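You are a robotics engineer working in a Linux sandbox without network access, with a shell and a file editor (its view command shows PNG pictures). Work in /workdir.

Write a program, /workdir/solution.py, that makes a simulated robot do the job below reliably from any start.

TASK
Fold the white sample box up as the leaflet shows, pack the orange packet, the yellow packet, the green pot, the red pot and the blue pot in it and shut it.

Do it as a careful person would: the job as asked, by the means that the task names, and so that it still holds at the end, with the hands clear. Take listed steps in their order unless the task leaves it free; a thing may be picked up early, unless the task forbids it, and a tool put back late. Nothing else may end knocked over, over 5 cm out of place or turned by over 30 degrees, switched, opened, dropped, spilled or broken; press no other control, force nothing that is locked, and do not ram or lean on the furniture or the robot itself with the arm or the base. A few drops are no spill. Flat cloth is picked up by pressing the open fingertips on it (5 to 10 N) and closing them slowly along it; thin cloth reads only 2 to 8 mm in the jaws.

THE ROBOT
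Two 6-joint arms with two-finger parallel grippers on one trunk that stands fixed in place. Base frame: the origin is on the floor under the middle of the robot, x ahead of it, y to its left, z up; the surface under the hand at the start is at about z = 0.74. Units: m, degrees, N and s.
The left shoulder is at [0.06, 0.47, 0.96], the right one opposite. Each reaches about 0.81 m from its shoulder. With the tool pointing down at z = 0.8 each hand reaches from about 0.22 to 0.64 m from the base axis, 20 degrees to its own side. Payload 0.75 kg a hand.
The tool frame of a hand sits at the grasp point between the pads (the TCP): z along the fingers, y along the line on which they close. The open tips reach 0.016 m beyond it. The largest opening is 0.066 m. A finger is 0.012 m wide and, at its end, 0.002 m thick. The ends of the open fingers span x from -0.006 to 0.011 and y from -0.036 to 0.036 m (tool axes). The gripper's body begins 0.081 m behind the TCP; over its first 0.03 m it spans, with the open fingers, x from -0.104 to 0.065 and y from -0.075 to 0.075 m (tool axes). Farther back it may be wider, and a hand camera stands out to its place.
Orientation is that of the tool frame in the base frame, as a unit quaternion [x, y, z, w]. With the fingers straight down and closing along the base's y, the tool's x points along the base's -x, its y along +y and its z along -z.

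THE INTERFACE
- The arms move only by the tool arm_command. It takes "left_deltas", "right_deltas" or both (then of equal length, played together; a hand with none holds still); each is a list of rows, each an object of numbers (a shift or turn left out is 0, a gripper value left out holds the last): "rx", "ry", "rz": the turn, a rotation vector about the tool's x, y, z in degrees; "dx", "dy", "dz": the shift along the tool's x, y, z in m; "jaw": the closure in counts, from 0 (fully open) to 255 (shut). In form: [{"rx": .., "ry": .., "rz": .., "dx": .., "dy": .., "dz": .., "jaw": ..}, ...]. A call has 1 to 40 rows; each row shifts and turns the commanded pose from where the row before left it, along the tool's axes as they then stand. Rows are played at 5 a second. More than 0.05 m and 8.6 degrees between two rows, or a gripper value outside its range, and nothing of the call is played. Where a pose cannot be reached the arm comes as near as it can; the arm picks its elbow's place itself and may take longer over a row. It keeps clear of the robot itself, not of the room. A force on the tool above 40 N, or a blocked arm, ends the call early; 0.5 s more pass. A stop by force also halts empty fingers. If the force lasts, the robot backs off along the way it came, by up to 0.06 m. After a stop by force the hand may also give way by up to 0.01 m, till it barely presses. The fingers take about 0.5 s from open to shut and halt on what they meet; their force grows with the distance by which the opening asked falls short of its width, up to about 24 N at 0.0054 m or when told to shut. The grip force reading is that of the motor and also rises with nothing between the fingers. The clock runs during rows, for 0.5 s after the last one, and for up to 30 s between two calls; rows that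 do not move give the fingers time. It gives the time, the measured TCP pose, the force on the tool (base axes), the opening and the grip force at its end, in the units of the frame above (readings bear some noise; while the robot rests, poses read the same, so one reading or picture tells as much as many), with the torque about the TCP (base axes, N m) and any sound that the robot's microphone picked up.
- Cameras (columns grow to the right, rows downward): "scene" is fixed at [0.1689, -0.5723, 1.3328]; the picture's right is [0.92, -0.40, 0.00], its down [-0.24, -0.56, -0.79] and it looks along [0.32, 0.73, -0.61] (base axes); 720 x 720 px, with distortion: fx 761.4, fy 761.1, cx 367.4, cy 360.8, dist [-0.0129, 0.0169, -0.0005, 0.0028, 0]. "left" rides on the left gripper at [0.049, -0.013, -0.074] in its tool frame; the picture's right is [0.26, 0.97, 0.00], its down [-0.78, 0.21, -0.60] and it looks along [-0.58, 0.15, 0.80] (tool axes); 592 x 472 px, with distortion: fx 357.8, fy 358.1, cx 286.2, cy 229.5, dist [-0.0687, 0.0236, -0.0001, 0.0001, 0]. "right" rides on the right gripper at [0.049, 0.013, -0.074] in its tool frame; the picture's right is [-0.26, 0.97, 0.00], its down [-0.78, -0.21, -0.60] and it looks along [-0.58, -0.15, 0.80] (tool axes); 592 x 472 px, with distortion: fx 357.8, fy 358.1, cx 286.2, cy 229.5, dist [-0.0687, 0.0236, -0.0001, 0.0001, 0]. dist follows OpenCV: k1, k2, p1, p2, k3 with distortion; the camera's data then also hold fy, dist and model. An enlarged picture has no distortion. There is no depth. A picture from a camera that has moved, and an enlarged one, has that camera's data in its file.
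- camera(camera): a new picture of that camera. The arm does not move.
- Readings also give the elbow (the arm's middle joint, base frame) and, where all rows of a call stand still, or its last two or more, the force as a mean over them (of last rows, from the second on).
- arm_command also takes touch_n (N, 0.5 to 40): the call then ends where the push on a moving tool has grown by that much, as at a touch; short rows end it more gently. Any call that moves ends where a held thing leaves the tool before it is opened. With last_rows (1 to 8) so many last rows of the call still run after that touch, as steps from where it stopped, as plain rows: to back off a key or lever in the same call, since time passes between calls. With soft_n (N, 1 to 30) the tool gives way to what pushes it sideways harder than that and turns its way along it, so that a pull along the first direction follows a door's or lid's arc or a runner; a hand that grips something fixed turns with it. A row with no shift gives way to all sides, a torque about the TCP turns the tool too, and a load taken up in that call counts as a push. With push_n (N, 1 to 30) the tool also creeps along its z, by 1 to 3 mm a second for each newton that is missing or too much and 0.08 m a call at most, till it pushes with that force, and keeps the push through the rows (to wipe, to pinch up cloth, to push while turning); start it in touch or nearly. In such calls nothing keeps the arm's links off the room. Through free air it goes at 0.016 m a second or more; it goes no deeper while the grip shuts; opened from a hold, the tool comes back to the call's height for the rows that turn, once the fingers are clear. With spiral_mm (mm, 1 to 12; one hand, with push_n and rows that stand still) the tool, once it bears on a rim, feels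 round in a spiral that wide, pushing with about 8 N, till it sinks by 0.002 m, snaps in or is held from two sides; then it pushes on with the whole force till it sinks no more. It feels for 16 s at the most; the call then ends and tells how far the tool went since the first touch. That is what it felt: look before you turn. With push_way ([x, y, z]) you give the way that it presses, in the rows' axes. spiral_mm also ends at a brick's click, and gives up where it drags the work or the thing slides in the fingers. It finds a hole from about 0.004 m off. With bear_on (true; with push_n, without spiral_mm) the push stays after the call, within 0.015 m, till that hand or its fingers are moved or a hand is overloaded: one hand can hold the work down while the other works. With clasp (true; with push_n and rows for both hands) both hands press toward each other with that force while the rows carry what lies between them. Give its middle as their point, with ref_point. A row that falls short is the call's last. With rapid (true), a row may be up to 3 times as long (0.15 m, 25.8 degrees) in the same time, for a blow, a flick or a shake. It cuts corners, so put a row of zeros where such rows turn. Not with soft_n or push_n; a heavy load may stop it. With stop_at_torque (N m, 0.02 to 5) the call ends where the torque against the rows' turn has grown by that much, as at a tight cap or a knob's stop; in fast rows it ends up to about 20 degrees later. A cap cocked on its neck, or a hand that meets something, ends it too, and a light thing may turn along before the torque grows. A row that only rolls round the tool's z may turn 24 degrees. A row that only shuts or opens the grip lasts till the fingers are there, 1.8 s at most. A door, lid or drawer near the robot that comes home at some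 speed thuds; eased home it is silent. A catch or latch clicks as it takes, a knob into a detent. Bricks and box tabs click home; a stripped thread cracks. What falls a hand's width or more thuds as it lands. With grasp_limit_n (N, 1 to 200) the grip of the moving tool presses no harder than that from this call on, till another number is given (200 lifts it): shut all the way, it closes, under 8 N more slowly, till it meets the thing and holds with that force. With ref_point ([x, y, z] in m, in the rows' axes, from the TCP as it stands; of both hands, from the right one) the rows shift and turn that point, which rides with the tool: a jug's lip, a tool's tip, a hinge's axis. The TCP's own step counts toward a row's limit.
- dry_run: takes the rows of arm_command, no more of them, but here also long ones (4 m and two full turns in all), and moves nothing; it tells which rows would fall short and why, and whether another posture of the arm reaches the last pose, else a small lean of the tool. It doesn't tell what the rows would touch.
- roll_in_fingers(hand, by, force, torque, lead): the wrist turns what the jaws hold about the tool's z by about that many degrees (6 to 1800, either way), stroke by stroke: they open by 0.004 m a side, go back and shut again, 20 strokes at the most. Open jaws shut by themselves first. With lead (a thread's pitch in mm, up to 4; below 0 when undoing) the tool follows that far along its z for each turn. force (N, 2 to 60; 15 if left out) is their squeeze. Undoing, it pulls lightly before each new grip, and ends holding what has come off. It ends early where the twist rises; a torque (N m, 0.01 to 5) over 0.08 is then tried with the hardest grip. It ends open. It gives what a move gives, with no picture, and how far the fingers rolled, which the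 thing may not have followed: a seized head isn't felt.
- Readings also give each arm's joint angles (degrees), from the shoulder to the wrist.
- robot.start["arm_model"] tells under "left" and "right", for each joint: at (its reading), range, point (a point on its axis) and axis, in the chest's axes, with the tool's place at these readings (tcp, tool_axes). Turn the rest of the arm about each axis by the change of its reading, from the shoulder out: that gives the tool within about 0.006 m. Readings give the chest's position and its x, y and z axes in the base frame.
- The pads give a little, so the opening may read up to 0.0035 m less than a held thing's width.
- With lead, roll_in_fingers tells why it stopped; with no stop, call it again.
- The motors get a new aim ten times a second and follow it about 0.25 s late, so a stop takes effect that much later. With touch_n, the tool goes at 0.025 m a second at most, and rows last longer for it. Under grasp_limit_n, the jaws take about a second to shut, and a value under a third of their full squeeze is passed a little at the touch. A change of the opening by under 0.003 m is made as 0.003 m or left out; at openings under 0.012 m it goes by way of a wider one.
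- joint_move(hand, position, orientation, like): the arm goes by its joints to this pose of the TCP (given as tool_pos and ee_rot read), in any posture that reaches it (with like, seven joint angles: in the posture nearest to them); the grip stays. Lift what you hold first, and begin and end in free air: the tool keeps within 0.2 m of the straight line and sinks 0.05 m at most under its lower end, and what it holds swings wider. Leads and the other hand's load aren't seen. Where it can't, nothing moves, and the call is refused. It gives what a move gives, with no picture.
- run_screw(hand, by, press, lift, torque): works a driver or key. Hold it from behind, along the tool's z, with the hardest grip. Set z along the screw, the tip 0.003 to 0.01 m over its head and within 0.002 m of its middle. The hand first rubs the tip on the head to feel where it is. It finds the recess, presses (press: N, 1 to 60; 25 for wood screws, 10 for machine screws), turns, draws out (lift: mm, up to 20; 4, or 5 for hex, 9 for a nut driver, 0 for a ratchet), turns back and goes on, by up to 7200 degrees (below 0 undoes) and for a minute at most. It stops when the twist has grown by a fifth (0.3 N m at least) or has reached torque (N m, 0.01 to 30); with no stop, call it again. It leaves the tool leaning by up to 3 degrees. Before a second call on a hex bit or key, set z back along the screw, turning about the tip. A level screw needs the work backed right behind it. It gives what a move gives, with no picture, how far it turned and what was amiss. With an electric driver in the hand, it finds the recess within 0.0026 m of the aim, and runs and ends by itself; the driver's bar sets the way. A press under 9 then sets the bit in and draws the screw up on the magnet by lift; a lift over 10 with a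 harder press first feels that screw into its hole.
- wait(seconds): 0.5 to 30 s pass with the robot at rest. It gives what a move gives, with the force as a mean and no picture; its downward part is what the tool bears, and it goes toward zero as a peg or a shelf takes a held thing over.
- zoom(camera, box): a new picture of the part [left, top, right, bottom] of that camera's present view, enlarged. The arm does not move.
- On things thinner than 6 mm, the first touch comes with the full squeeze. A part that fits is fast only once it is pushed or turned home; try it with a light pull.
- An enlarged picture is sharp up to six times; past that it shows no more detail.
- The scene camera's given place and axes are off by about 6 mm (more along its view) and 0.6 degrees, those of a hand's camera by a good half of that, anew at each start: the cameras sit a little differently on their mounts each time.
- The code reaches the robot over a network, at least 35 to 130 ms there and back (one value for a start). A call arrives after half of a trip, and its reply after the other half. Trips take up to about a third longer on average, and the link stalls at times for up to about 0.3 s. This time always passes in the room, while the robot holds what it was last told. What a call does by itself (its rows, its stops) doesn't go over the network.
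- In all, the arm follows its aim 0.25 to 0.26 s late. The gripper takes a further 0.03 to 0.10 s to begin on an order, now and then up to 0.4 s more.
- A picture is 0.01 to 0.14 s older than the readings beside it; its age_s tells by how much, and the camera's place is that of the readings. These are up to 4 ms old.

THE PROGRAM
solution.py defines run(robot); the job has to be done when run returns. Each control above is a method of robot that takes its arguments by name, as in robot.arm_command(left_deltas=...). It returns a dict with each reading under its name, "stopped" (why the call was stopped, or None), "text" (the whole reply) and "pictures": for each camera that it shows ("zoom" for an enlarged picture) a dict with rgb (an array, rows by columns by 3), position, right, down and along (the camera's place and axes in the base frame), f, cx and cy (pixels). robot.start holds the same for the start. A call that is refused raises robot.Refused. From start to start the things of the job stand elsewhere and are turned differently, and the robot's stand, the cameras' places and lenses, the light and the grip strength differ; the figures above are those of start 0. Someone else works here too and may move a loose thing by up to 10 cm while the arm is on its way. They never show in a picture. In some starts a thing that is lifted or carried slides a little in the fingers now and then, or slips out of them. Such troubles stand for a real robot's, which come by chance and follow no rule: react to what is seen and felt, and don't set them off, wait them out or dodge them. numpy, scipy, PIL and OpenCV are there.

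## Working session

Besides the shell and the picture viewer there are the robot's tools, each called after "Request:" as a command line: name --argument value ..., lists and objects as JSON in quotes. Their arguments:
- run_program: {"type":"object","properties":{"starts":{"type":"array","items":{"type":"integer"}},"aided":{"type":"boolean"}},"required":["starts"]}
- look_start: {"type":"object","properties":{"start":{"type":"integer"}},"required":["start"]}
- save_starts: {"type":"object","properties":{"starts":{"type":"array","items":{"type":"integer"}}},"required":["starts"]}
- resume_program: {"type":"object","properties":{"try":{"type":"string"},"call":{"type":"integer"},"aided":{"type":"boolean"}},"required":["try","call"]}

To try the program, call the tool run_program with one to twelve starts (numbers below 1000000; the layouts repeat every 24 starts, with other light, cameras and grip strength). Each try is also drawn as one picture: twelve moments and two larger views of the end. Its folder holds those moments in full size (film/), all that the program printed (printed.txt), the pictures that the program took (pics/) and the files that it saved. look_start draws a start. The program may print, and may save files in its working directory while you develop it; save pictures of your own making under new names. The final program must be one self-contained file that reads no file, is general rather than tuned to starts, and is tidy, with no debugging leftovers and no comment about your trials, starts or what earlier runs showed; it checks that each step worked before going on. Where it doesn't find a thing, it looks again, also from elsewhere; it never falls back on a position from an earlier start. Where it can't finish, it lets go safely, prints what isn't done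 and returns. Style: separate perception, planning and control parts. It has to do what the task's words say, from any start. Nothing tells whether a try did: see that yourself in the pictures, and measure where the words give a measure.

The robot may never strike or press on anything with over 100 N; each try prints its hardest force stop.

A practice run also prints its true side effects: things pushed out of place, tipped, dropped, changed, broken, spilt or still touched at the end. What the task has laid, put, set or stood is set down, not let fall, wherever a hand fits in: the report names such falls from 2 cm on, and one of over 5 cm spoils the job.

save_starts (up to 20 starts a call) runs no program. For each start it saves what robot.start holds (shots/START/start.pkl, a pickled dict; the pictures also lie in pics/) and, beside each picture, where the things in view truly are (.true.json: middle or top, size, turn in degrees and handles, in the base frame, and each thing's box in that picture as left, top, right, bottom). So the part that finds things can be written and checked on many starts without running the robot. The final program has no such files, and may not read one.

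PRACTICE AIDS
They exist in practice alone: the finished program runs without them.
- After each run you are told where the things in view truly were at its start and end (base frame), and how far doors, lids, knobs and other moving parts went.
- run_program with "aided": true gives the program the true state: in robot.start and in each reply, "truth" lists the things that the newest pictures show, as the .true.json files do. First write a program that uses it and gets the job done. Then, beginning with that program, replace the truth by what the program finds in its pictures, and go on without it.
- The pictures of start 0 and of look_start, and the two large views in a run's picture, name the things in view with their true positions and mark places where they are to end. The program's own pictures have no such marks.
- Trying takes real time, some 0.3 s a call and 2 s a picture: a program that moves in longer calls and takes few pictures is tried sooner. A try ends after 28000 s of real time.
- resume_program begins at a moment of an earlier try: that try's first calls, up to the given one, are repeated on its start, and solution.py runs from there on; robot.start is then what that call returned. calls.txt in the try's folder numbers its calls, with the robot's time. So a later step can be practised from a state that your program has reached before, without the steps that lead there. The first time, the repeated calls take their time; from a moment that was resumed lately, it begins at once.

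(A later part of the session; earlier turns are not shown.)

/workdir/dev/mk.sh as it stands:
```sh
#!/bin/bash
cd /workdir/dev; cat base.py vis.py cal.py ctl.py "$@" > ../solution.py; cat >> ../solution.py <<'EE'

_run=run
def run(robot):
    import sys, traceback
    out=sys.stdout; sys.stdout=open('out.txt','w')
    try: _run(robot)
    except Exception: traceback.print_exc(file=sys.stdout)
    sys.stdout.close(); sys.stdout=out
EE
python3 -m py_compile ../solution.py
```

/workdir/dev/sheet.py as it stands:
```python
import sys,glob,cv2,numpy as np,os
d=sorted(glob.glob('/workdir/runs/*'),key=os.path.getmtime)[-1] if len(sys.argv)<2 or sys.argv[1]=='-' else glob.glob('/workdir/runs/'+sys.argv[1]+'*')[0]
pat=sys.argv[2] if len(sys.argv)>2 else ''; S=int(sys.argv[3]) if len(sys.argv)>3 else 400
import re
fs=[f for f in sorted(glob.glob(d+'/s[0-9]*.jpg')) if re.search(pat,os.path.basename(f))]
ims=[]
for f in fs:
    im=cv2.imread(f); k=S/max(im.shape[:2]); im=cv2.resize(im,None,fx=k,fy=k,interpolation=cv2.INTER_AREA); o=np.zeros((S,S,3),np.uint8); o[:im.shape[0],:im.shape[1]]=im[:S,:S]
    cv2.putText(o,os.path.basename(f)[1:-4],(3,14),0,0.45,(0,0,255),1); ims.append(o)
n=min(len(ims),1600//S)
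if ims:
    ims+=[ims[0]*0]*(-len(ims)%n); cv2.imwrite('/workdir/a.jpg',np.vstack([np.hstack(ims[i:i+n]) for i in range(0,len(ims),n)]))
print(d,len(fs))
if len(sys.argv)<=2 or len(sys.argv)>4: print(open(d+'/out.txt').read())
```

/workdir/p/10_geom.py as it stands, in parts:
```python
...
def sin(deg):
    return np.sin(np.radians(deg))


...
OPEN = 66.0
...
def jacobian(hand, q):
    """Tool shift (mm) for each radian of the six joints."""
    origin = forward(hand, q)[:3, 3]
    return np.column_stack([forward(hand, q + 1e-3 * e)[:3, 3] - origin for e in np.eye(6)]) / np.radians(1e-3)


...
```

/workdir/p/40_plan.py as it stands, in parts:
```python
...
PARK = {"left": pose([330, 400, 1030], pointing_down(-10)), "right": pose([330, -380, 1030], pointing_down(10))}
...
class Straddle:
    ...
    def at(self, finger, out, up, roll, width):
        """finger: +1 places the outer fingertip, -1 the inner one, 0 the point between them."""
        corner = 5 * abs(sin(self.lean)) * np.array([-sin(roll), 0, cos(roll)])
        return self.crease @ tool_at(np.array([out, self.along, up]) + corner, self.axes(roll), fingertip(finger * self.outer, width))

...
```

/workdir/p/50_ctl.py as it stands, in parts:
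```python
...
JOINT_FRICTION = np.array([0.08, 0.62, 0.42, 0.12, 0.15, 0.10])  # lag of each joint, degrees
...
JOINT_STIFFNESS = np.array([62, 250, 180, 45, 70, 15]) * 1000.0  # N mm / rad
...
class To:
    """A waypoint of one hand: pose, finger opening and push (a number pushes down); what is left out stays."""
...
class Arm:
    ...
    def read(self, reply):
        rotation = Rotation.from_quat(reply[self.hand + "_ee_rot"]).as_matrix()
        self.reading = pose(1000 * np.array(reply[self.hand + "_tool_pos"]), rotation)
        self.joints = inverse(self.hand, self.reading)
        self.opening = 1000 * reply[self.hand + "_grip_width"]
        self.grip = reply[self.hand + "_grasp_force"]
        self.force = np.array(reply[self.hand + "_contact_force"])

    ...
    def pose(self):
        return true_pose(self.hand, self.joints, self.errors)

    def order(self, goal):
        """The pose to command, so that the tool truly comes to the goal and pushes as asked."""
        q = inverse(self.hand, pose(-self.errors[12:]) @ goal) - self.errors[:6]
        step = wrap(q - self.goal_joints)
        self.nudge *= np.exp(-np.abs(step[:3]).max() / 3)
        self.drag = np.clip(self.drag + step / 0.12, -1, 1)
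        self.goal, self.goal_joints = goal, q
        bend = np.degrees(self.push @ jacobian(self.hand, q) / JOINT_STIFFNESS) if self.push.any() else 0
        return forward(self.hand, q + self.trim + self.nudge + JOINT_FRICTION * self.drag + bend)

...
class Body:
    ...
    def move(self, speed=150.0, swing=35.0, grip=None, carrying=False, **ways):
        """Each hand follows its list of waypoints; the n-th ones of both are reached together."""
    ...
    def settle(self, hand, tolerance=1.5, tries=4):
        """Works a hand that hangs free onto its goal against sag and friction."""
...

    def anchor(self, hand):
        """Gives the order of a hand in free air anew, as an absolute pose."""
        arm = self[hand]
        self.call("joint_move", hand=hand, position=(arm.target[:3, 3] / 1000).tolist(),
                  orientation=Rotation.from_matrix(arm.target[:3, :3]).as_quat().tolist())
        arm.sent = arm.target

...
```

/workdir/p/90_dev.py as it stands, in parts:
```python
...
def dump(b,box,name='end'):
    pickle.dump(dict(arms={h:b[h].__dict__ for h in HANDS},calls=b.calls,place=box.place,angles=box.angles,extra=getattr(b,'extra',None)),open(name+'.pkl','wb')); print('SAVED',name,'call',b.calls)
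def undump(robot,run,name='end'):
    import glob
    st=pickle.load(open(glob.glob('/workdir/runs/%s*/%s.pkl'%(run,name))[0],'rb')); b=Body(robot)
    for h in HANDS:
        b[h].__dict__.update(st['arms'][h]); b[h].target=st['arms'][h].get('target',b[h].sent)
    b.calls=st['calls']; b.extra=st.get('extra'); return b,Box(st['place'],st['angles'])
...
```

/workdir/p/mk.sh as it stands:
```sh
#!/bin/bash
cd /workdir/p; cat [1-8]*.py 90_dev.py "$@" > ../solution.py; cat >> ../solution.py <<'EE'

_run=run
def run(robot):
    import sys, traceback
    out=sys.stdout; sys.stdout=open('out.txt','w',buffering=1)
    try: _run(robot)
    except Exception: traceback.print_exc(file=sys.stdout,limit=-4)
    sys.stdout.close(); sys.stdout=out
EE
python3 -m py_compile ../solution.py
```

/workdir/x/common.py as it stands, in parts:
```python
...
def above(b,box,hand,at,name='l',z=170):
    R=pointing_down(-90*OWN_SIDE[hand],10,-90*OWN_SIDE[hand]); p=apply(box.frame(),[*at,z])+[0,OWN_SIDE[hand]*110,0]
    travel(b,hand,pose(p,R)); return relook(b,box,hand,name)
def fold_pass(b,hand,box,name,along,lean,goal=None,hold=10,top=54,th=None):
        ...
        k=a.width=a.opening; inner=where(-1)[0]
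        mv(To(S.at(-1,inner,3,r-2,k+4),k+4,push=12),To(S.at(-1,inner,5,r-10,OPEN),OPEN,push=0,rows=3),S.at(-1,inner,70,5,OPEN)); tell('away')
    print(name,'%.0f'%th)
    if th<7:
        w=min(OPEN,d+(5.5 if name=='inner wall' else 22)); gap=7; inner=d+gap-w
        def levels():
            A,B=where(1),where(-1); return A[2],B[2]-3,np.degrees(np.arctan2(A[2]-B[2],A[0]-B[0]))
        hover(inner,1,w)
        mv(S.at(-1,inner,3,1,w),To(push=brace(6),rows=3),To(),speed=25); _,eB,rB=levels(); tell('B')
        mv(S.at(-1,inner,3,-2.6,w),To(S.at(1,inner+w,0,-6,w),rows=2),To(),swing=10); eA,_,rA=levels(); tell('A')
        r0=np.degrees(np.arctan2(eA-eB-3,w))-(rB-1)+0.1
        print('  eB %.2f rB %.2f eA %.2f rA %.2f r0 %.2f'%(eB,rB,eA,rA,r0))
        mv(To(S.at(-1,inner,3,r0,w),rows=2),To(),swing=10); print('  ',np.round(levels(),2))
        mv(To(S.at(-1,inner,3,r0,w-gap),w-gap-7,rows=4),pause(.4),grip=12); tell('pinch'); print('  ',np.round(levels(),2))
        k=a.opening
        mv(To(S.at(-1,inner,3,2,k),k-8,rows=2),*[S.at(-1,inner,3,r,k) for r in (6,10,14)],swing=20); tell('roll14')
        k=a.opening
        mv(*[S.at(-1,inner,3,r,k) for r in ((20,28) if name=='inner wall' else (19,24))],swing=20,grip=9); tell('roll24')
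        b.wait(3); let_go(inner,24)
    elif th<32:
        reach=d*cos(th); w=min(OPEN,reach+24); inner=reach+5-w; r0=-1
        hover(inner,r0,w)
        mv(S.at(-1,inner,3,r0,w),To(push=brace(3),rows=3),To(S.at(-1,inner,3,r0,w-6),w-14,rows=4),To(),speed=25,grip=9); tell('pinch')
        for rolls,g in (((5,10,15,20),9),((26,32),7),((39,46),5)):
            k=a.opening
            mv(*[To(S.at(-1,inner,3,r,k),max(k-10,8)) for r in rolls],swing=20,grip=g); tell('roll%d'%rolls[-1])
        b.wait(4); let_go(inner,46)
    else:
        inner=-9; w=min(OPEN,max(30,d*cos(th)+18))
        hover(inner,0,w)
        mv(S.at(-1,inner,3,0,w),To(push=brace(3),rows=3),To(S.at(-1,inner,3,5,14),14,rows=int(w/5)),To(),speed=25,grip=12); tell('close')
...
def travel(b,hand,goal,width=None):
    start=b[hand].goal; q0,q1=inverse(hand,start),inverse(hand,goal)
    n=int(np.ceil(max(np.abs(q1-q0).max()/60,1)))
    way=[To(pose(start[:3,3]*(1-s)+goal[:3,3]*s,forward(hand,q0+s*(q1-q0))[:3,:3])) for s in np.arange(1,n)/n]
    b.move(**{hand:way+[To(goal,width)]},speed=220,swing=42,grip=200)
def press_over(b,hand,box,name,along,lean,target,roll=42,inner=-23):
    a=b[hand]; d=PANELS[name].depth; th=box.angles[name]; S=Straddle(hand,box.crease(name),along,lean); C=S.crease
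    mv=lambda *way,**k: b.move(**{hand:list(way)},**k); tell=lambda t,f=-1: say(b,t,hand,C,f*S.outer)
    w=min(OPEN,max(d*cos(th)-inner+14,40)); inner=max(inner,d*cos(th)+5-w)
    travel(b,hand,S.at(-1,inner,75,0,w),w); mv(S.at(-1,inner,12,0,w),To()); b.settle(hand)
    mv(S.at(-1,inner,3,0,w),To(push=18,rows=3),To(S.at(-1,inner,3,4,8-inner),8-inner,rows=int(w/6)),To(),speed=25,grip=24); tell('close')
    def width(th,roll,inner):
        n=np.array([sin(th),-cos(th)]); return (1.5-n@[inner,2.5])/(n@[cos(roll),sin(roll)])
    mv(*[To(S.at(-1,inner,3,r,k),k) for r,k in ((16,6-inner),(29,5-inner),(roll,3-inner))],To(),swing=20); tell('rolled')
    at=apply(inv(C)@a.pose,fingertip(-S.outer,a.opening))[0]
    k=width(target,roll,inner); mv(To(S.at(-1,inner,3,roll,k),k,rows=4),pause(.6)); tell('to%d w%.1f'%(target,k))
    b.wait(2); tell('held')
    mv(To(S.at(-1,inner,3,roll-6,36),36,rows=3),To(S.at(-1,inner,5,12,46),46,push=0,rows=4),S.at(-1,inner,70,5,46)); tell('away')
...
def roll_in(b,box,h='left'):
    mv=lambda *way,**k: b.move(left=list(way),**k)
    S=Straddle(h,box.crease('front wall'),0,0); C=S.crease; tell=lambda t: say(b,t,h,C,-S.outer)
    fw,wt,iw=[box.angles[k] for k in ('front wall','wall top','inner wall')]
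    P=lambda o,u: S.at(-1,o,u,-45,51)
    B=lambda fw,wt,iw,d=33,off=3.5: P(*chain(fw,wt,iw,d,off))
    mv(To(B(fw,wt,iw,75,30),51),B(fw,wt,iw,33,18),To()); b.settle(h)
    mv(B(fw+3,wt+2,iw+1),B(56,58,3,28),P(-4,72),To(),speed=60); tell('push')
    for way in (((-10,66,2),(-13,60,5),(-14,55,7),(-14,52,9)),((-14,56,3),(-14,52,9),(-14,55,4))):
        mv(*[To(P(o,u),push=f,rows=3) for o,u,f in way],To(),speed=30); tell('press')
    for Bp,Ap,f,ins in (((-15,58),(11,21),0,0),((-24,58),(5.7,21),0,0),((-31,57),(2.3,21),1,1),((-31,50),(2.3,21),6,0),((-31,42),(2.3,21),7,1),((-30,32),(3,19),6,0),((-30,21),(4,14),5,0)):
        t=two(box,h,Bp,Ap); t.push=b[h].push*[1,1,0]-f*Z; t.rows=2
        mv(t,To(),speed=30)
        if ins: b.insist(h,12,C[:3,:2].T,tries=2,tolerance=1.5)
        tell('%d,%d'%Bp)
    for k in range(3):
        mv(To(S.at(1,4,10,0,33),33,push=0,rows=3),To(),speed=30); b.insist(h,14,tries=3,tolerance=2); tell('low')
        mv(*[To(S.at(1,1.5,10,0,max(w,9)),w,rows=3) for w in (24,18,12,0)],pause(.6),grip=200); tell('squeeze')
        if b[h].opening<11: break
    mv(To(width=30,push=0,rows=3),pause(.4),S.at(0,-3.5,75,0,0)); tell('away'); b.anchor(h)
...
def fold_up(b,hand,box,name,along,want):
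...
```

```bash
cd /workdir; python3 dev/sheet.py - '' 500 1 | sed -E 's/ (ENB|EFB)=[0-9]+//g; /SAVED front/,$s/ (WT|IW|FW|ENF|EFF|SN|SF)=[0-9]+//g' | grep -v -E "^(B  |A  |  eB|   \[|roll14|roll20|roll32|   TEXT.*left the tool)"
```

```text
/workdir/runs/058_start6 6
push       l tip [-0.9 -4.2 73. ] miss [-3.  4. -1.] F [3. 4. 3.] w50.4 g0 WT=64 IW=7 FW=64 EFF=82 ENF=81 SF=76 SN=76 @380,57,1,-2
press      l tip [-11.8  -4.5  51.8] miss [-2.  4.  1.] F [ 2.  2. 10.] w51.6 g4 WT=97 FW=63 IW=13 EFF=91 ENF=94 SF=90 SN=90 @380,57,1,-2
press      l tip [-10.7  -4.   53.7] miss [-3.  3.  1.] F [ 0. -2.  0.] w50.7 g1 WT=96 IW=12 FW=62 EFF=88 ENF=90 SF=89 SN=89 @380,57,1,-2
-15,58     l tip [-11.8  -4.4  60. ] miss [-3.  4. -2.] F [2. 0. 4.] w45.6 g2 WT=86 IW=10 FW=65 EFF=85 ENF=86 SF=84 SN=84 @380,57,1,-2
-24,58     l tip [-19.9  -5.7  59.3] miss [-4.  5. -1.] F [3. 2. 0.] w47.7 g1 WT=82 IW=9 FW=76 EFF=90 ENF=92 SF=85 SN=84 @380,57,1,-2
-31,57     l tip [-26.4  -5.4  57.9] miss [-4.  5. -1.] F [ 6. -4. -2.] w48.6 g4 WT=78 IW=9 FW=83 EFF=96 ENF=99 SF=85 SN=84 @380,57,1,-2
   REANCHOR True True
-31,50     l tip [-29.4  -2.6  52.5] miss [-2.  2. -3.] F [ 4. -0.  5.] w44.1 g1 WT=77 FW=91 IW=11 EFF=103 ENF=107 SF=87 SN=87 @380,57,1,-2
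   REANCHOR True True
-31,42     l tip [-29.9   0.1  44.8] miss [-1.  0. -3.] F [ 4. -0.  4.] w39.3 g3 WT=92 FW=90 IW=11 ENF=90 EFF=90 SF=90 SN=90 @381,57,1,-2
   REANCHOR True True
   REANCHOR True False
-30,32     l tip [-29.4  -1.   35. ] miss [-1.  1. -3.] F [ 3. -1.  8.] w35.1 g3 WT=98 IW=22 FW=90 ENF=90 EFF=90 SF=90 SN=90 @381,57,1,-2
   REANCHOR True True
-30,21     l tip [-29.5  -0.8  23.3] miss [ 0.  1. -2.] F [4. 1. 7.] w33.3 g4 IW=39 WT=98 FW=90 ENF=90 EFF=90 SF=90 SN=90 @381,57,1,-2
   REANCHOR True True
low        l tip [-29.3  -2.7  10.3] miss [ 0.  3. -0.] F [-2. -1.  3.] w33.0 g1 IW=51 FW=90 WT=98 EFF=90 ENF=90 SF=90 SN=90 @381,57,1,-2
squeeze    l tip [-5.  -1.9  9.9] miss [-2.  2.  0.] F [-5. -8. -0.] w8.4 g25 FW=90 IW=109 WT=71 EFF=90 ENF=90 SF=88 SN=88 @381,57,1,-2
away       l tip [-15.5  -4.9  74.8] miss [-3.  5.  0.] F [ 0. -0. -3.] w30.6 g0 WT=78 IW=101 FW=90 EFF=90 ENF=90 SF=89 SN=89 @381,57,1,-2
   TEXT 280 ['heard: click, click']
down       l tip [-3.9  0.2 50.5] miss [-1. -0.  1.] F [ 1.  3. 27.] w9.3 g0 WT=91 IW=89 FW=90 ENF=90 EFF=90 SF=89 SN=89 @381,57,1,-2
away       l tip [-3.6  1.  83.2] miss [-1. -1.  7.] F [-2. -2. -2.] w9.3 g0 WT=91 IW=88 FW=89 ENF=90 EFF=90 SF=89 SN=89 @381,57,1,-2
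SAVED front call 286
lean far wing right 0 0
far wing 1
pinch      r tip [-22.   -1.6   3.6] miss [ 5.  1. -0.] F [10.  3. 18.] w59.7 g10 @376,57,2,-2
roll24     r tip [-22.6  -1.    4.6] miss [ 8.  1. -1.] F [ 7.  2. 22.] w55.8 g7 WF=40 @375,57,2,-2
away       r tip [-26.5  -0.2  66.8] miss [4. 0. 3.] F [ 0. -0. -3.] w66.0 g0 WF=19 @373,57,2,-2
far wing 19
pinch      r tip [-13.5  -2.7   4.3] miss [-2.  3. -2.] F [ 9.  3. 16.] w48.6 g3 @362,51,3,-1 tilt1
roll46     r tip [-18.4  -2.6   5.1] miss [3. 3. 1.] F [ 4.  1. 21.] w18.6 g0 WF=8 @360,51,2,-2
away       r tip [-16.9  -1.8  71. ] miss [-2.  2. -1.] F [-3. -3. -0.] w66.0 g0 WF=8 @359,51,2,-2
far wing 8
pinch      r tip [-22.1  -0.5   3.7] miss [ 1.  1. -1.] F [10.  4. 18.] w62.7 g8 WF=9 @358,51,2,-2
roll46     r tip [-21.3   1.2   4.9] miss [ 4. -1.  1.] F [-1. -0. 27.] w46.8 g6 WF=80 @358,51,2,-2
away       r tip [-19.8   0.5  70.9] miss [-1. -0. -1.] F [-3. -3.  1.] w65.7 g0 WF=45 @358,50,2,-2
close      r tip [-25.6  -1.    4. ] miss [-0.  1. -1.] F [ 6.  5. 17.] w33.9 g1 WF=86 @358,50,2,-2
rolled     r tip [-26.    0.4   5.2] miss [ 1. -0. -2.] F [ 0. -0. 28.] w27.3 g0 WF=124 @358,50,2,-2
to149 w13.0 r tip [-24.7   0.2   5. ] miss [-1. -0. -2.] F [ 0. -0. 29.] w12.0 g0 WF=157 @358,50,2,-2
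held       r tip [-24.7   0.2   5. ] miss [-1. -0. -2.] F [ 0. -0. 29.] w12.0 g0 WF=156 @358,50,2,-2
away       r tip [-25.4   0.9  66.6] miss [-1. -1.  3.] F [-0. -1. -2.] w45.9 g0 WF=90 @357,50,2,-2
lean near wing right 0 0
near wing 1
   TEXT 342 ["right hand out of reach, approached as far as the arm can: row 2 (row 2: the arm would meet the robot's body; short by 0.005 m and 0.0 degrees)"]
Traceback (most recent call last):
  File "solution.py", line 530, in hover
    travel(b,hand,S.at(-1,inner,75,r0,w),w); mv(S.at(-1,inner,12,r0,w),To()); b.settle(hand)
                                             ~~^^^^^^^^^^^^^^^^^^^^^^^^^^^^^
  File "solution.py", line 525, in <lambda>
    mv=lambda *way,**k: b.move(**{hand:list(way)},**k)
                        ~~~~~~^^^^^^^^^^^^^^^^^^^^^^^^
  File "solution.py", line 386, in move
    self.play(rows, carrying, {} if grip is None else {"grasp_limit_n": grip})
    ~~~~~~~~~^^^^^^^^^^^^^^^^^^^^^^^^^^^^^^^^^^^^^^^^^^^^^^^^^^^^^^^^^^^^^^^^^
  File "solution.py", line 400, in play
    raise Setback(stop or "a pose was out of reach")
<run_path>.Setback: a pose was out of reach
```

```bash
cd /workdir/p; python3 - <<'E'
s=open('50_ctl.py').read()
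s=s.replace('''        bend = np.degrees(self.push @ jacobian(self.hand, q) / JOINT_STIFFNESS) if self.push.any() else 0
''','''        bend = np.degrees(self.push @ jacobian(self.hand, q) / JOINT_STIFFNESS) if self.push.any() else np.zeros(6)
        self.drag = np.where(np.abs(bend) > 1.5 * JOINT_FRICTION, np.sign(bend), self.drag)
''')
s=s.replace('''    def anchor(self, hand):''','''    def bear_down(self, hand, reading):
        """Changes the downward push of a hand that stands on something till the force reads as asked."""
        arm = self[hand]
        if abs(arm.force[2] - reading) > 2:
            self.move(**{hand: [To(push=arm.push - np.clip(reading - arm.force[2], -10, 10) * Z), To()]})

    def anchor(self, hand):''')
open('50_ctl.py','w').write(s)
s=open('../x/common.py').read()
s=s.replace("travel(b,hand,S.at(-1,inner,75,r0,w),w); mv(S.at(-1,inner,12,r0,w),To()); b.settle(hand)","travel(b,hand,S.at(-1,inner,75,r0,w),w); mv(S.at(-1,inner,13+d*sin(th),r0,w),To()); b.settle(hand); mv(S.at(-1,inner,9,r0,w),speed=60)")
s=s.replace("mv(S.at(-1,inner,3,1,w),To(push=brace(6),rows=3),To(),speed=25);","mv(S.at(-1,inner,3,1,w),To(push=brace(3,17),rows=3),To(),speed=25); b.bear_down(hand,28);")
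s=s.replace("mv(S.at(-1,inner,3,r0,w),To(push=brace(3),rows=3),To(S.at(-1,inner,3,r0,w-6),w-14,rows=4),To(),speed=25,grip=9)","mv(S.at(-1,inner,3,r0,w),To(push=brace(2,17),rows=3),To(),speed=25); b.bear_down(hand,28); mv(To(S.at(-1,inner,3,r0,w-6),w-14,rows=4),To(),speed=25,grip=9)")
s=s.replace("travel(b,hand,S.at(-1,inner,75,0,w),w); mv(S.at(-1,inner,12,0,w),To()); b.settle(hand)\n    mv(S.at(-1,inner,3,0,w),To(push=18,rows=3),To(S.at(-1,inner,3,4,8-inner)","travel(b,hand,S.at(-1,inner,75,0,w),w); mv(S.at(-1,inner,12+d*sin(th),0,w),To()); b.settle(hand); mv(S.at(-1,inner,10,0,w),To(),speed=80); b.settle(hand)\n    mv(S.at(-1,inner,3,0,w),To(push=18,rows=3),To(S.at(-1,inner,3,4,8-inner)")
s=s.replace("    start=b[hand].goal; q0,q1","    if width is None: b.anchor(hand)\n    start=b[hand].goal; q0,q1")
s=s.replace("((-15,58),(11,21),0,0),((-24,58),(5.7,21),0,0),((-31,57),(2.3,21),1,1)","((-24,55),(5.7,21),2,0),((-31,55),(2.3,21),2,1)")
s=s.replace("    travel(b,hand,pose(p,R)); return relook","    b.anchor(hand); travel(b,hand,pose(p,R),OPEN); return relook")
open('../x/common.py','w').write(s)
E
cd ../x; cat > e21.py <<'E'
def run(robot):
    b,box=undump(robot,'058','front')
    travel(b,'left',PARK['left']); h='right'; box=above(b,box,h,(0,-200))
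    for name,want in (('near wing',90),('far wing',90),('flap',80)):
        box=fold_up(b,h,box,name,0,want)
    dump(b,box,'wings')
E
cd ../p; ./mk.sh ../x/common.py ../x/e21.py
```

```text
(no output)
```

Request:
resume_program --try "058_start6" --call 286 --aided true

```text
start 6: the program ran to its end; ended at 637 s after 62 calls; force stops 1, the hardest at 55 N; side effects: sample box right dust is still touched; picture: runs/059_start6/film.png
truly, at the start (base frame, m): white sample box middle [0.389, 0.011, 0.741], turned -177.0 degrees; orange packet middle [0.598, -0.048, 0.75], turned -99.0 degrees; white sample box inside top [0.389, 0.01, 0.743], turned -177.0 degrees; yellow packet middle [0.607, -0.196, 0.75], turned -97.0 degrees; green pot middle [0.554, 0.194, 0.75], turned -89.0 degrees; red pot middle [0.6, 0.108, 0.75], turned -102.0 degrees; blue pot middle [0.596, 0.031, 0.75], turned -80.0 degrees; white sample box wall top middle [0.382, 0.144, 0.741], turned to -0.0 degrees (shut 90.0, open 0.0); white sample box inner wall middle [0.38, 0.171, 0.741], turned to 0.0 degrees (shut 90.0, open 0.0); white sample box front wall middle [0.383, 0.117, 0.741], turned to -0.0 degrees (shut 90.0, open 0.0); white sample box right front ear middle [0.258, 0.112, 0.741], turned to -0.0 degrees (shut 90.0, open 0.0); white sample box back wall middle [0.395, -0.094, 0.741], turned to -0.0 degrees (shut 90.0, open 0.0); white sample box right back ear middle [0.27, -0.101, 0.741], turned to 0.0 degrees (shut 90.0, open 0.0); white sample box lid middle [0.401, -0.195, 0.741], turned to 0.0 degrees (shut 90.0, open 0.0); white sample box right lid wing middle [0.286, -0.204, 0.741], turned to 0.0 degrees (shut 90.0, open 0.0);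 white sample box right side middle [0.264, 0.004, 0.741], turned to 0.0 degrees (shut 90.0, open 0.0)
truly, at the end (base frame, m): white sample box middle [0.385, 0.061, 0.742], turned 179.0 degrees; orange packet middle [0.598, -0.048, 0.75], turned -99.0 degrees; white sample box inside top [0.385, 0.06, 0.743], turned 179.0 degrees; yellow packet middle [0.607, -0.196, 0.75], turned -97.0 degrees; green pot middle [0.555, 0.194, 0.75], turned -89.0 degrees; red pot middle [0.6, 0.108, 0.75], turned -102.0 degrees; blue pot middle [0.596, 0.031, 0.75], turned -80.0 degrees; white sample box right lid wing middle [0.288, -0.146, 0.759], turned to 107.3 degrees (shut 90.0, open 0.0); white sample box lid middle [0.379, -0.145, 0.741], turned to 0.0 degrees (shut 90.0, open 0.0); white sample box lid flap middle [0.377, -0.241, 0.742], turned to 0.2 degrees (shut 90.0, open 0.0); white sample box right back ear middle [0.308, -0.018, 0.766], turned to 82.7 degrees (shut 90.0, open 0.0); white sample box back wall middle [0.382, -0.044, 0.741], turned to -0.0 degrees (shut 90.0, open 0.0); white sample box left lid wing middle [0.495, -0.151, 0.742], turned to 1.3 degrees (shut 90.0, open 0.0); white sample box left back ear middle [0.458, -0.022, 0.766], turned to 82.4 degrees (shut 90.0, open 0.0); white sample box right side middle [0.283, 0.064, 0.766], turned to 89.3 degrees (shut 90.0, open 0.0); upright grey clip middle [0.425, -0.41, 0.753], turned -90.0 degrees
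truly, parts that move: white sample box wall top turns from 90 (shut) to 0 (open) degrees: -0 at the start, -0 to 98.3 on the way, 90.7 at the end; white sample box inner wall turns from 90 (shut) to 0 (open) degrees: 0 at the start, 0 to 109.3 on the way, 88.4 at the end; white sample box front wall turns from 90 (shut) to 0 (open) degrees: -0 at the start, -0 to 91 on the way, 89.4 at the end; white sample box right front ear turns from 90 (shut) to 0 (open) degrees: -0 at the start, -0 to 106.6 on the way, 89.6 at the end; white sample box back wall turns from 90 (shut) to 0 (open) degrees: -0 at the start, -0.1 to -0 on the way, -0 at the end; white sample box right back ear turns from 90 (shut) to 0 (open) degrees: 0 at the start, 0 to 82.7 on the way, 82.7 at the end; white sample box lid turns from 90 (shut) to 0 (open) degrees: 0 at the start, 0 to 0 on the way, 0 at the end; white sample box right lid wing turns from 90 (shut) to 0 (open) degrees: 0 at the start, 0 to 137.9 on the way, 107.3 at the end
```

```bash
cd /workdir; python3 dev/sheet.py - '' 500 1 | sed -E 's/ (ENB|EFB|WT|IW|FW|ENF|EFF|SN|SF)=[0-9]+//g' | grep -v -E "^(A  |  eB|   \[|roll14|roll20|roll32|held|   TEXT.*left the tool)"
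```

```text
/workdir/runs/059_start6 4
lean near wing right 0 0
near wing 1
B          r tip [-15.5  -0.    4.2] miss [ 1.  0. -1.] F [ 3. -1. 28.] w62.1 g0 WF=1 @381,58,2,-2
pinch      r tip [-15.3   0.4   4.1] miss [ 3. -1. -2.] F [ 2. -0. 25.] w49.5 g5 WF=1 @381,58,2,-1
roll24     r tip [-15.5   0.9   4.5] miss [ 2. -1. -1.] F [ 8.  7. 30.] w38.7 g0 WF=1 @380,58,2,-1
away       r tip [-16.    3.6  65. ] miss [ 2. -4.  4.] F [-3. -3. -1.] w65.7 g0 WF=1 @382,58,2,-1
near wing 1
B          r tip [-15.5  -1.4   4.2] miss [ 1.  1. -1.] F [ 4. -1. 29.] w60.9 g0 WF=1 @383,59,2,-2
pinch      r tip [-15.4  -0.4   4.2] miss [ 3. -0. -1.] F [ 1. -2. 22.] w49.8 g5 WF=1 @382,59,2,-1
roll24     r tip [-16.   -0.1   4.5] miss [ 1.  0. -1.] F [10.  7. 28.] w47.7 g6 WN=33 WF=1 @382,59,2,-1
away       r tip [-16.1  -0.2  70.1] miss [ 0.  0. -1.] F [-1. -2. -1.] w66.0 g0 WN=14 WF=1 @383,59,2,-1
near wing 14
pinch      r tip [-17.6   1.1   4.3] miss [ 2. -1. -1.] F [ 3.  2. 24.] w51.0 g9 WN=14 WF=1 @383,59,2,-1
roll46     r tip [-18.2   1.6   4.7] miss [-0. -1. -0.] F [ 9.  8. 31.] w42.0 g4 WN=75 WF=1 @383,59,2,-1
away       r tip [-17.5  -0.7  69.8] miss [-1.  1.  0.] F [-3. -3. -2.] w66.0 g0 WN=42 WF=1 @384,60,2,-1
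close      r tip [-25.3   1.3   4.1] miss [-1. -1. -1.] F [ 2.  1. 27.] w34.5 g2 WN=71 WF=1 @383,60,2,-1
rolled     r tip [-24.    2.    4.5] miss [-1. -2. -0.] F [ 3.  3. 33.] w25.5 g0 WN=113 WF=1 @383,60,2,-1
to149 w13.0 r tip [-21.6   2.1   4.5] miss [-4. -2. -1.] F [ 9.  7. 34.] w11.4 g0 WN=138 WF=1 @383,60,2,-1
   TEXT 348 ['stops so far: 1, the hardest at 55 N', 'stopped in row 2 (right hand): the force on the tool passed its limit at 55 N (the readings are from after the stop); the commanded pose is now the measured one']
Traceback (most recent call last):
  File "solution.py", line 646, in press_over
    mv(To(S.at(-1,inner,3,roll-6,36),36,rows=3),To(S.at(-1,inner,5,12,46),46,push=0,rows=4),S.at(-1,inner,70,5,46)); tell('away')
    ~~^^^^^^^^^^^^^^^^^^^^^^^^^^^^^^^^^^^^^^^^^^^^^^^^^^^^^^^^^^^^^^^^^^^^^^^^^^^^^^^^^^^^^^^^^^^^^^^^^^^^^^^^^^^^^
  File "solution.py", line 636, in <lambda>
    mv=lambda *way,**k: b.move(**{hand:list(way)},**k); tell=lambda t,f=-1: say(b,t,hand,C,f*S.outer)
                        ~~~~~~^^^^^^^^^^^^^^^^^^^^^^^^
  File "solution.py", line 387, in move
    self.play(rows, carrying, {} if grip is None else {"grasp_limit_n": grip})
    ~~~~~~~~~^^^^^^^^^^^^^^^^^^^^^^^^^^^^^^^^^^^^^^^^^^^^^^^^^^^^^^^^^^^^^^^^^
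  File "solution.py", line 401, in play
    raise Setback(stop or "a pose was out of reach")
<run_path>.Setback: stopped in row 2 (right hand): the force on the tool passed its limit at 55 N (the readings are from after the stop); the commanded pose is now the measured one
```

```bash
cd /workdir; ls; ls p x dev; wc -l p/*.py x/common.py dev/*.py; cat p/mk.sh
```

```text
__pycache__
a.jpg
a.png
b.png
dev
m0.jpg
m1.jpg
m2.jpg
m3.jpg
p
pics
runs
shots
solution.py
start0
x
dev:
base.py
cal.py
ctl.py
e1.py
e10.py
e11.py
e12.py
e13.py
e2.py
e3.py
e4.py
e5.py
e6.py
e7.py
e8.py
e9.py
fit16.pkl
mk.sh
mosaic.npy
sheet.py
t1.py
t2.py
t3.py
t4.py
t5.py
t6.py
t7.py
util.py
vis.py

p:
10_geom.py
20_box.py
40_plan.py
50_ctl.py
90_dev.py
mk.sh

x:
common.py
e1.py
e10.py
e11.py
e12.py
e13.py
e13b.py
e14.py
e15.py
e16.py
e17.py
e18.py
e19.py
e2.py
e20.py
e21.py
e3.py
e4.py
e5.py
e6.py
e7.py
e8.py
e9.py
lay.py
stiff.py
  147 p/10_geom.py
   75 p/20_box.py
   34 p/40_plan.py
  211 p/50_ctl.py
   57 p/90_dev.py
  172 x/common.py
   82 dev/base.py
   81 dev/cal.py
   56 dev/ctl.py
   26 dev/e1.py
   30 dev/e10.py
   20 dev/e11.py
   14 dev/e12.py
   20 dev/e13.py
   19 dev/e2.py
   16 dev/e3.py
   13 dev/e4.py
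   22 dev/e5.py
   24 dev/e6.py
   12 dev/e7.py
    8 dev/e8.py
   21 dev/e9.py
   14 dev/sheet.py
   11 dev/t1.py
   43 dev/t2.py
   48 dev/t3.py
   13 dev/t4.py
   13 dev/t5.py
   33 dev/t6.py
   19 dev/t7.py
   15 dev/util.py
   55 dev/vis.py
 1424 total
#!/bin/bash
cd /workdir/p; cat [1-8]*.py 90_dev.py "$@" > ../solution.py; cat >> ../solution.py <<'EE'

_run=run
def run(robot):
    import sys, traceback
    out=sys.stdout; sys.stdout=open('out.txt','w',buffering=1)
    try: _run(robot)
    except Exception: traceback.print_exc(file=sys.stdout,limit=-4)
    sys.stdout.close(); sys.stdout=out
EE
python3 -m py_compile ../solution.py
```

```bash
cd /workdir; cat p/10_geom.py p/20_box.py p/40_plan.py
```

```text
import itertools
import re

import cv2
import numpy as np
from scipy.optimize import least_squares
from scipy.spatial.transform import Rotation

# =====================================================================================
# Geometry: lengths in mm, angles in degrees, poses as 4 x 4 matrices in the base frame
# =====================================================================================

HANDS = ("left", "right")
X, Y, Z = np.eye(3)
TABLE = 740.0


def unit(v):
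    v = np.asarray(v, float)
    return v / np.linalg.norm(v)


def sin(deg):
    return np.sin(np.radians(deg))


def cos(deg):
    return np.cos(np.radians(deg))


def bearing(v):
    return np.degrees(np.arctan2(v[1], v[0]))


def wrap(deg):
    return (deg + 180) % 360 - 180


def spin(vector):
    """Rotation matrix of a rotation vector."""
    return cv2.Rodrigues(np.radians(np.asarray(vector, float)))[0]


def spin_of(R):
    """Rotation vector of a rotation matrix."""
    return Rotation.from_matrix(R).as_rotvec(degrees=True)


def turn(axis, deg):
    return spin(unit(axis) * deg)


def pose(p=(0, 0, 0), R=None):
    T = np.eye(4)
    T[:3, 3] = p
    if R is not None:
        T[:3, :3] = R
    return T


def inv(T):
    return pose(-T[:3, :3].T @ T[:3, 3], T[:3, :3].T)


def apply(T, points):
    return np.asarray(points, float) @ T[:3, :3].T + T[:3, 3]


def about(point, axis, deg):
    R = turn(axis, deg)
    return pose(np.asarray(point) - R @ np.asarray(point), R)


def twist(six):
    return pose(six[:3], spin(six[3:6]))


def twist_of(T):
    return np.r_[T[:3, 3], spin_of(T[:3, :3])]


def blend(A, B, share):
    rotation = spin(share * spin_of(A[:3, :3].T @ B[:3, :3]))
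    return pose(A[:3, 3] * (1 - share) + B[:3, 3] * share, A[:3, :3] @ rotation)


def on_table(place):
    """Pose of a place (x, y, yaw) on the table top."""
    return pose([place[0], place[1], TABLE], turn(Z, place[2]))


def pointing_down(yaw=0.0, lean=0.0, toward=0.0):
    """Tool axes: fingers down and closing along y, turned by yaw, tips leaning to a bearing."""
    return turn([sin(toward), -cos(toward), 0], lean) @ turn(Z, yaw) @ np.diag([-1.0, 1.0, -1.0])


# ------------------------------------------------------------------------------ the arms

SHOULDER = {"left": np.array([60.0, 470.0, 960.0]), "right": np.array([60.0, -470.0, 960.0])}
UPPER_ARM = np.array([60.0, 0.0, 300.0])
FOREARM, WRIST_TO_TOOL = 300.0, 200.0
JOINT_RANGE = np.array([[-170, 170], [-100, 69], [4, 176], [-170, 170], [-100, 122], [-170, 170]], float)
LINK_TO_TOOL = np.array([[0, 0, 1.0], [0, 1, 0], [-1, 0, 0]])
OPEN = 66.0


def forward(hand, q):
    R = turn(Z, q[0]) @ turn(Y, q[1])
    p = SHOULDER[hand] + R @ UPPER_ARM
    R = R @ turn(Y, q[2] - 90)
    p = p + R[:, 0] * FOREARM
    R = R @ turn(X, q[3]) @ turn(Y, q[4]) @ turn(X, q[5])
    return pose(p + R[:, 0] * WRIST_TO_TOOL, R @ LINK_TO_TOOL)


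def wrist_offset(hand, T):
    return T[:3, 3] - WRIST_TO_TOOL * T[:3, 2] - SHOULDER[hand]


def inverse(hand, T):
    """Joint angles with the elbow up; the arm is stretched out for a pose beyond its reach."""
    w = wrist_offset(hand, T)
    upper, span = np.linalg.norm(UPPER_ARM), np.linalg.norm(w)
    at_shoulder = np.degrees(np.arccos(np.clip((upper**2 + span**2 - FOREARM**2) / (2 * upper * span), -1, 1)))
    at_wrist = np.degrees(np.arccos(np.clip((FOREARM**2 + span**2 - upper**2) / (2 * FOREARM * span), -1, 1)))
    rise = bearing([np.hypot(w[0], w[1]), w[2]])
    shoulder, pitch = bearing(UPPER_ARM[::2]) - rise - at_shoulder, at_wrist - rise
    M = (turn(Z, bearing(w)) @ turn(Y, pitch)).T @ T[:3, :3] @ LINK_TO_TOOL.T
    wrist = [bearing([-M[2, 0], M[1, 0]]), np.degrees(np.arccos(np.clip(M[0, 0], -1, 1))), bearing([M[0, 2], M[0, 1]])]
    return np.array([bearing(w), shoulder, pitch + 90 - shoulder, *wrist])


def jacobian(hand, q):
    """Tool shift (mm) for each radian of the six joints."""
    origin = forward(hand, q)[:3, 3]
    return np.column_stack([forward(hand, q + 1e-3 * e)[:3, 3] - origin for e in np.eye(6)]) / np.radians(1e-3)


def fingertip(side=0, width=0.0):
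    """Tool coordinates of the inner edge of a fingertip (side +1 or -1), or of the point between both."""
    return np.array([4.0, side * width / 2, 16.0])


def tool_at(point, R, offset=fingertip()):
    """The tool pose with axes R that has its point offset at the given point."""
    return pose(np.asarray(point, float) - R @ offset, R)

# ------------------------------------------------------------------------------- the box
# Box axes: u across (to the far side), v toward the front wall, origin under the floor's middle.

CARD = 3.0


class Panel:
    """A panel of the flat blank, hinged on its parent at a point; outward leads to its free edge."""

    def __init__(self, parent, hinge, outward, depth, outline, cut):
        self.parent, self.depth, self.cut = parent, depth, cut
        self.outward = np.array([*outward, 0.0])
        self.hinge = np.array([*hinge, CARD / 2])
        self.outline = np.array(outline, float)


def make_panels():
    """The blank. Each outline runs counter-clockwise; cut marks its sides that are free edges."""

    def both_halves(half, cut, across):
        outline = half + [(-u, v) for u, v in reversed(half)]
        return outline, cut + across[1] + cut[::-1] + across[0]

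    panels = {
        "floor": Panel(None, (0, 0), (0, 1), 0, *both_halves([(101.5, -81.5), (101.5, 81.5)], "-", "--")),
        "front wall": Panel("floor", (0, 81.5), (0, 1), 48.1, *both_halves([(103, 81.5), (102.8, 129.6)], "c", "--")),
        "wall top": Panel("front wall", (0, 129.6), (0, 1), 6.8, *both_halves([(99.3, 129.6), (99.1, 136.4)], "c", "--")),
        "inner wall": Panel("wall top", (0, 136.4), (0, 1), 47, *both_halves([(99.1, 136.4), (96.3, 183.4)], "c", "-c")),
        "back wall": Panel("floor", (0, -81.5), (0, -1), 48, *both_halves([(101.9, -129.5), (101.9, -81.5)], "c", "--")),
        "lid": Panel("back wall", (0, -129.5), (0, -1), 153, *both_halves([(97.2, -282.5), (97.2, -129.5)], "-", "--")),
        "flap": Panel("lid", (0, -282.5), (0, -1), 40.1, *both_halves([(80.9, -322.6), (92.9, -282.5)], "c", "c-")),
    }
    wing = [(97.2, -276.9), (137.4, -260.8), (137.4, -180.1), (129.2, -163.7), (121.1, -151.4), (113.1, -142.7),
            (105.2, -137.6), (97.2, -135.8)]
    front_ear = [(105, 78.2), (148.1, 78.2), (148.2, 118.6), (138, 139), (105, 139)]
    back_ear = [(105, -134), (138, -134), (148.2, -113.6), (148.1, -78.2), (105, -78.2)]
    for name, m in (("far", 1), ("near", -1)):
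        for part, parent, hinge, outward, depth, outline, cut in (
            ("side", "floor", (101.5, 0), (1, 0), 48.5, [(101.5, -80), (150, -80), (150, 80), (101.5, 80)], "-c--"),
            ("front ear", name + " side", (126.5, 78.2), (0, 1), 60.8, front_ear, "-cccc"),
            ("back ear", name + " side", (126.5, -78.2), (0, -1), 55.8, back_ear, "ccc-c"),
            ("wing", "lid", (97.2, -220), (1, 0), 40.2, wing, "ccccccc-"),
        ):
            if m < 0:
                outline, cut = [(-u, v) for u, v in reversed(outline)], cut[-2::-1] + cut[-1]
            panels[f"{name} {part}"] = Panel(parent, (m * hinge[0], hinge[1]), (m * outward[0], outward[1]), depth, outline, cut)
    return panels


PANELS = make_panels()


class Box:
    """Where the box stands (x, y, yaw) and how far each crease is folded."""

    def __init__(self, place, angles=None):
        self.place = np.array(place, float)
        self.angles = {name: 0.0 for name in PANELS if name != "floor"} | (angles or {})

    def changed(self, angles=None, place=None):
        return Box(self.place if place is None else place, self.angles | (angles or {}))

    def frame(self, name="floor"):
        """Takes flat-blank coordinates on that panel to the base frame."""
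        panel = PANELS[name]
        if panel.parent is None:
            return on_table(self.place)
        return self.frame(panel.parent) @ about(panel.hinge, np.cross(panel.outward, Z), self.angles[name])

    def crease(self, name):
        """Frame on the underside of a panel's crease, fixed to its parent: x outward, y along, z up."""
        panel = PANELS[name]
        axes = np.column_stack([panel.outward, np.cross(Z, panel.outward), Z])
        return self.frame(panel.parent) @ pose(panel.hinge * [1, 1, 0], axes)


# =====================================================================================
# Planning
# =====================================================================================

PARK = {"left": pose([330, 400, 1030], pointing_down(-10)), "right": pose([330, -380, 1030], pointing_down(10))}
OWN_SIDE = {"left": 1, "right": -1}
OTHER = {"left": "right", "right": "left"}


def strain(hand, T):
    """How far a pose lies beyond what the arm takes with ease; 0 or less is good."""
    q = inverse(hand, T)
    return max(np.linalg.norm(wrist_offset(hand, T)) - 580, 3 * np.max(JOINT_RANGE[:, 0] + 4 - q), 3 * np.max(q - JOINT_RANGE[:, 1] + 4))


class Straddle:
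    """Tool poses with the fingers on both sides of a crease, in that crease's axes."""

    def __init__(self, hand, crease, along, lean):
        self.crease, self.along = crease, along
        self.outer = 1 if crease[0, 0] * OWN_SIDE[hand] + 0.5 * crease[1, 0] > 0 else -1
        self.lean = lean

    def axes(self, roll):
        return turn(Y, -roll) @ turn(X, self.lean) @ pointing_down(-90 * self.outer)

    def at(self, finger, out, up, roll, width):
        """finger: +1 places the outer fingertip, -1 the inner one, 0 the point between them."""
        corner = 5 * abs(sin(self.lean)) * np.array([-sin(roll), 0, cos(roll)])
        return self.crease @ tool_at(np.array([out, self.along, up]) + corner, self.axes(roll), fingertip(finger * self.outer, width))

    def holding(self, radius, roll):
        return self.at(0, -radius * sin(roll), CARD / 2 + radius * cos(roll), roll, 0)
```

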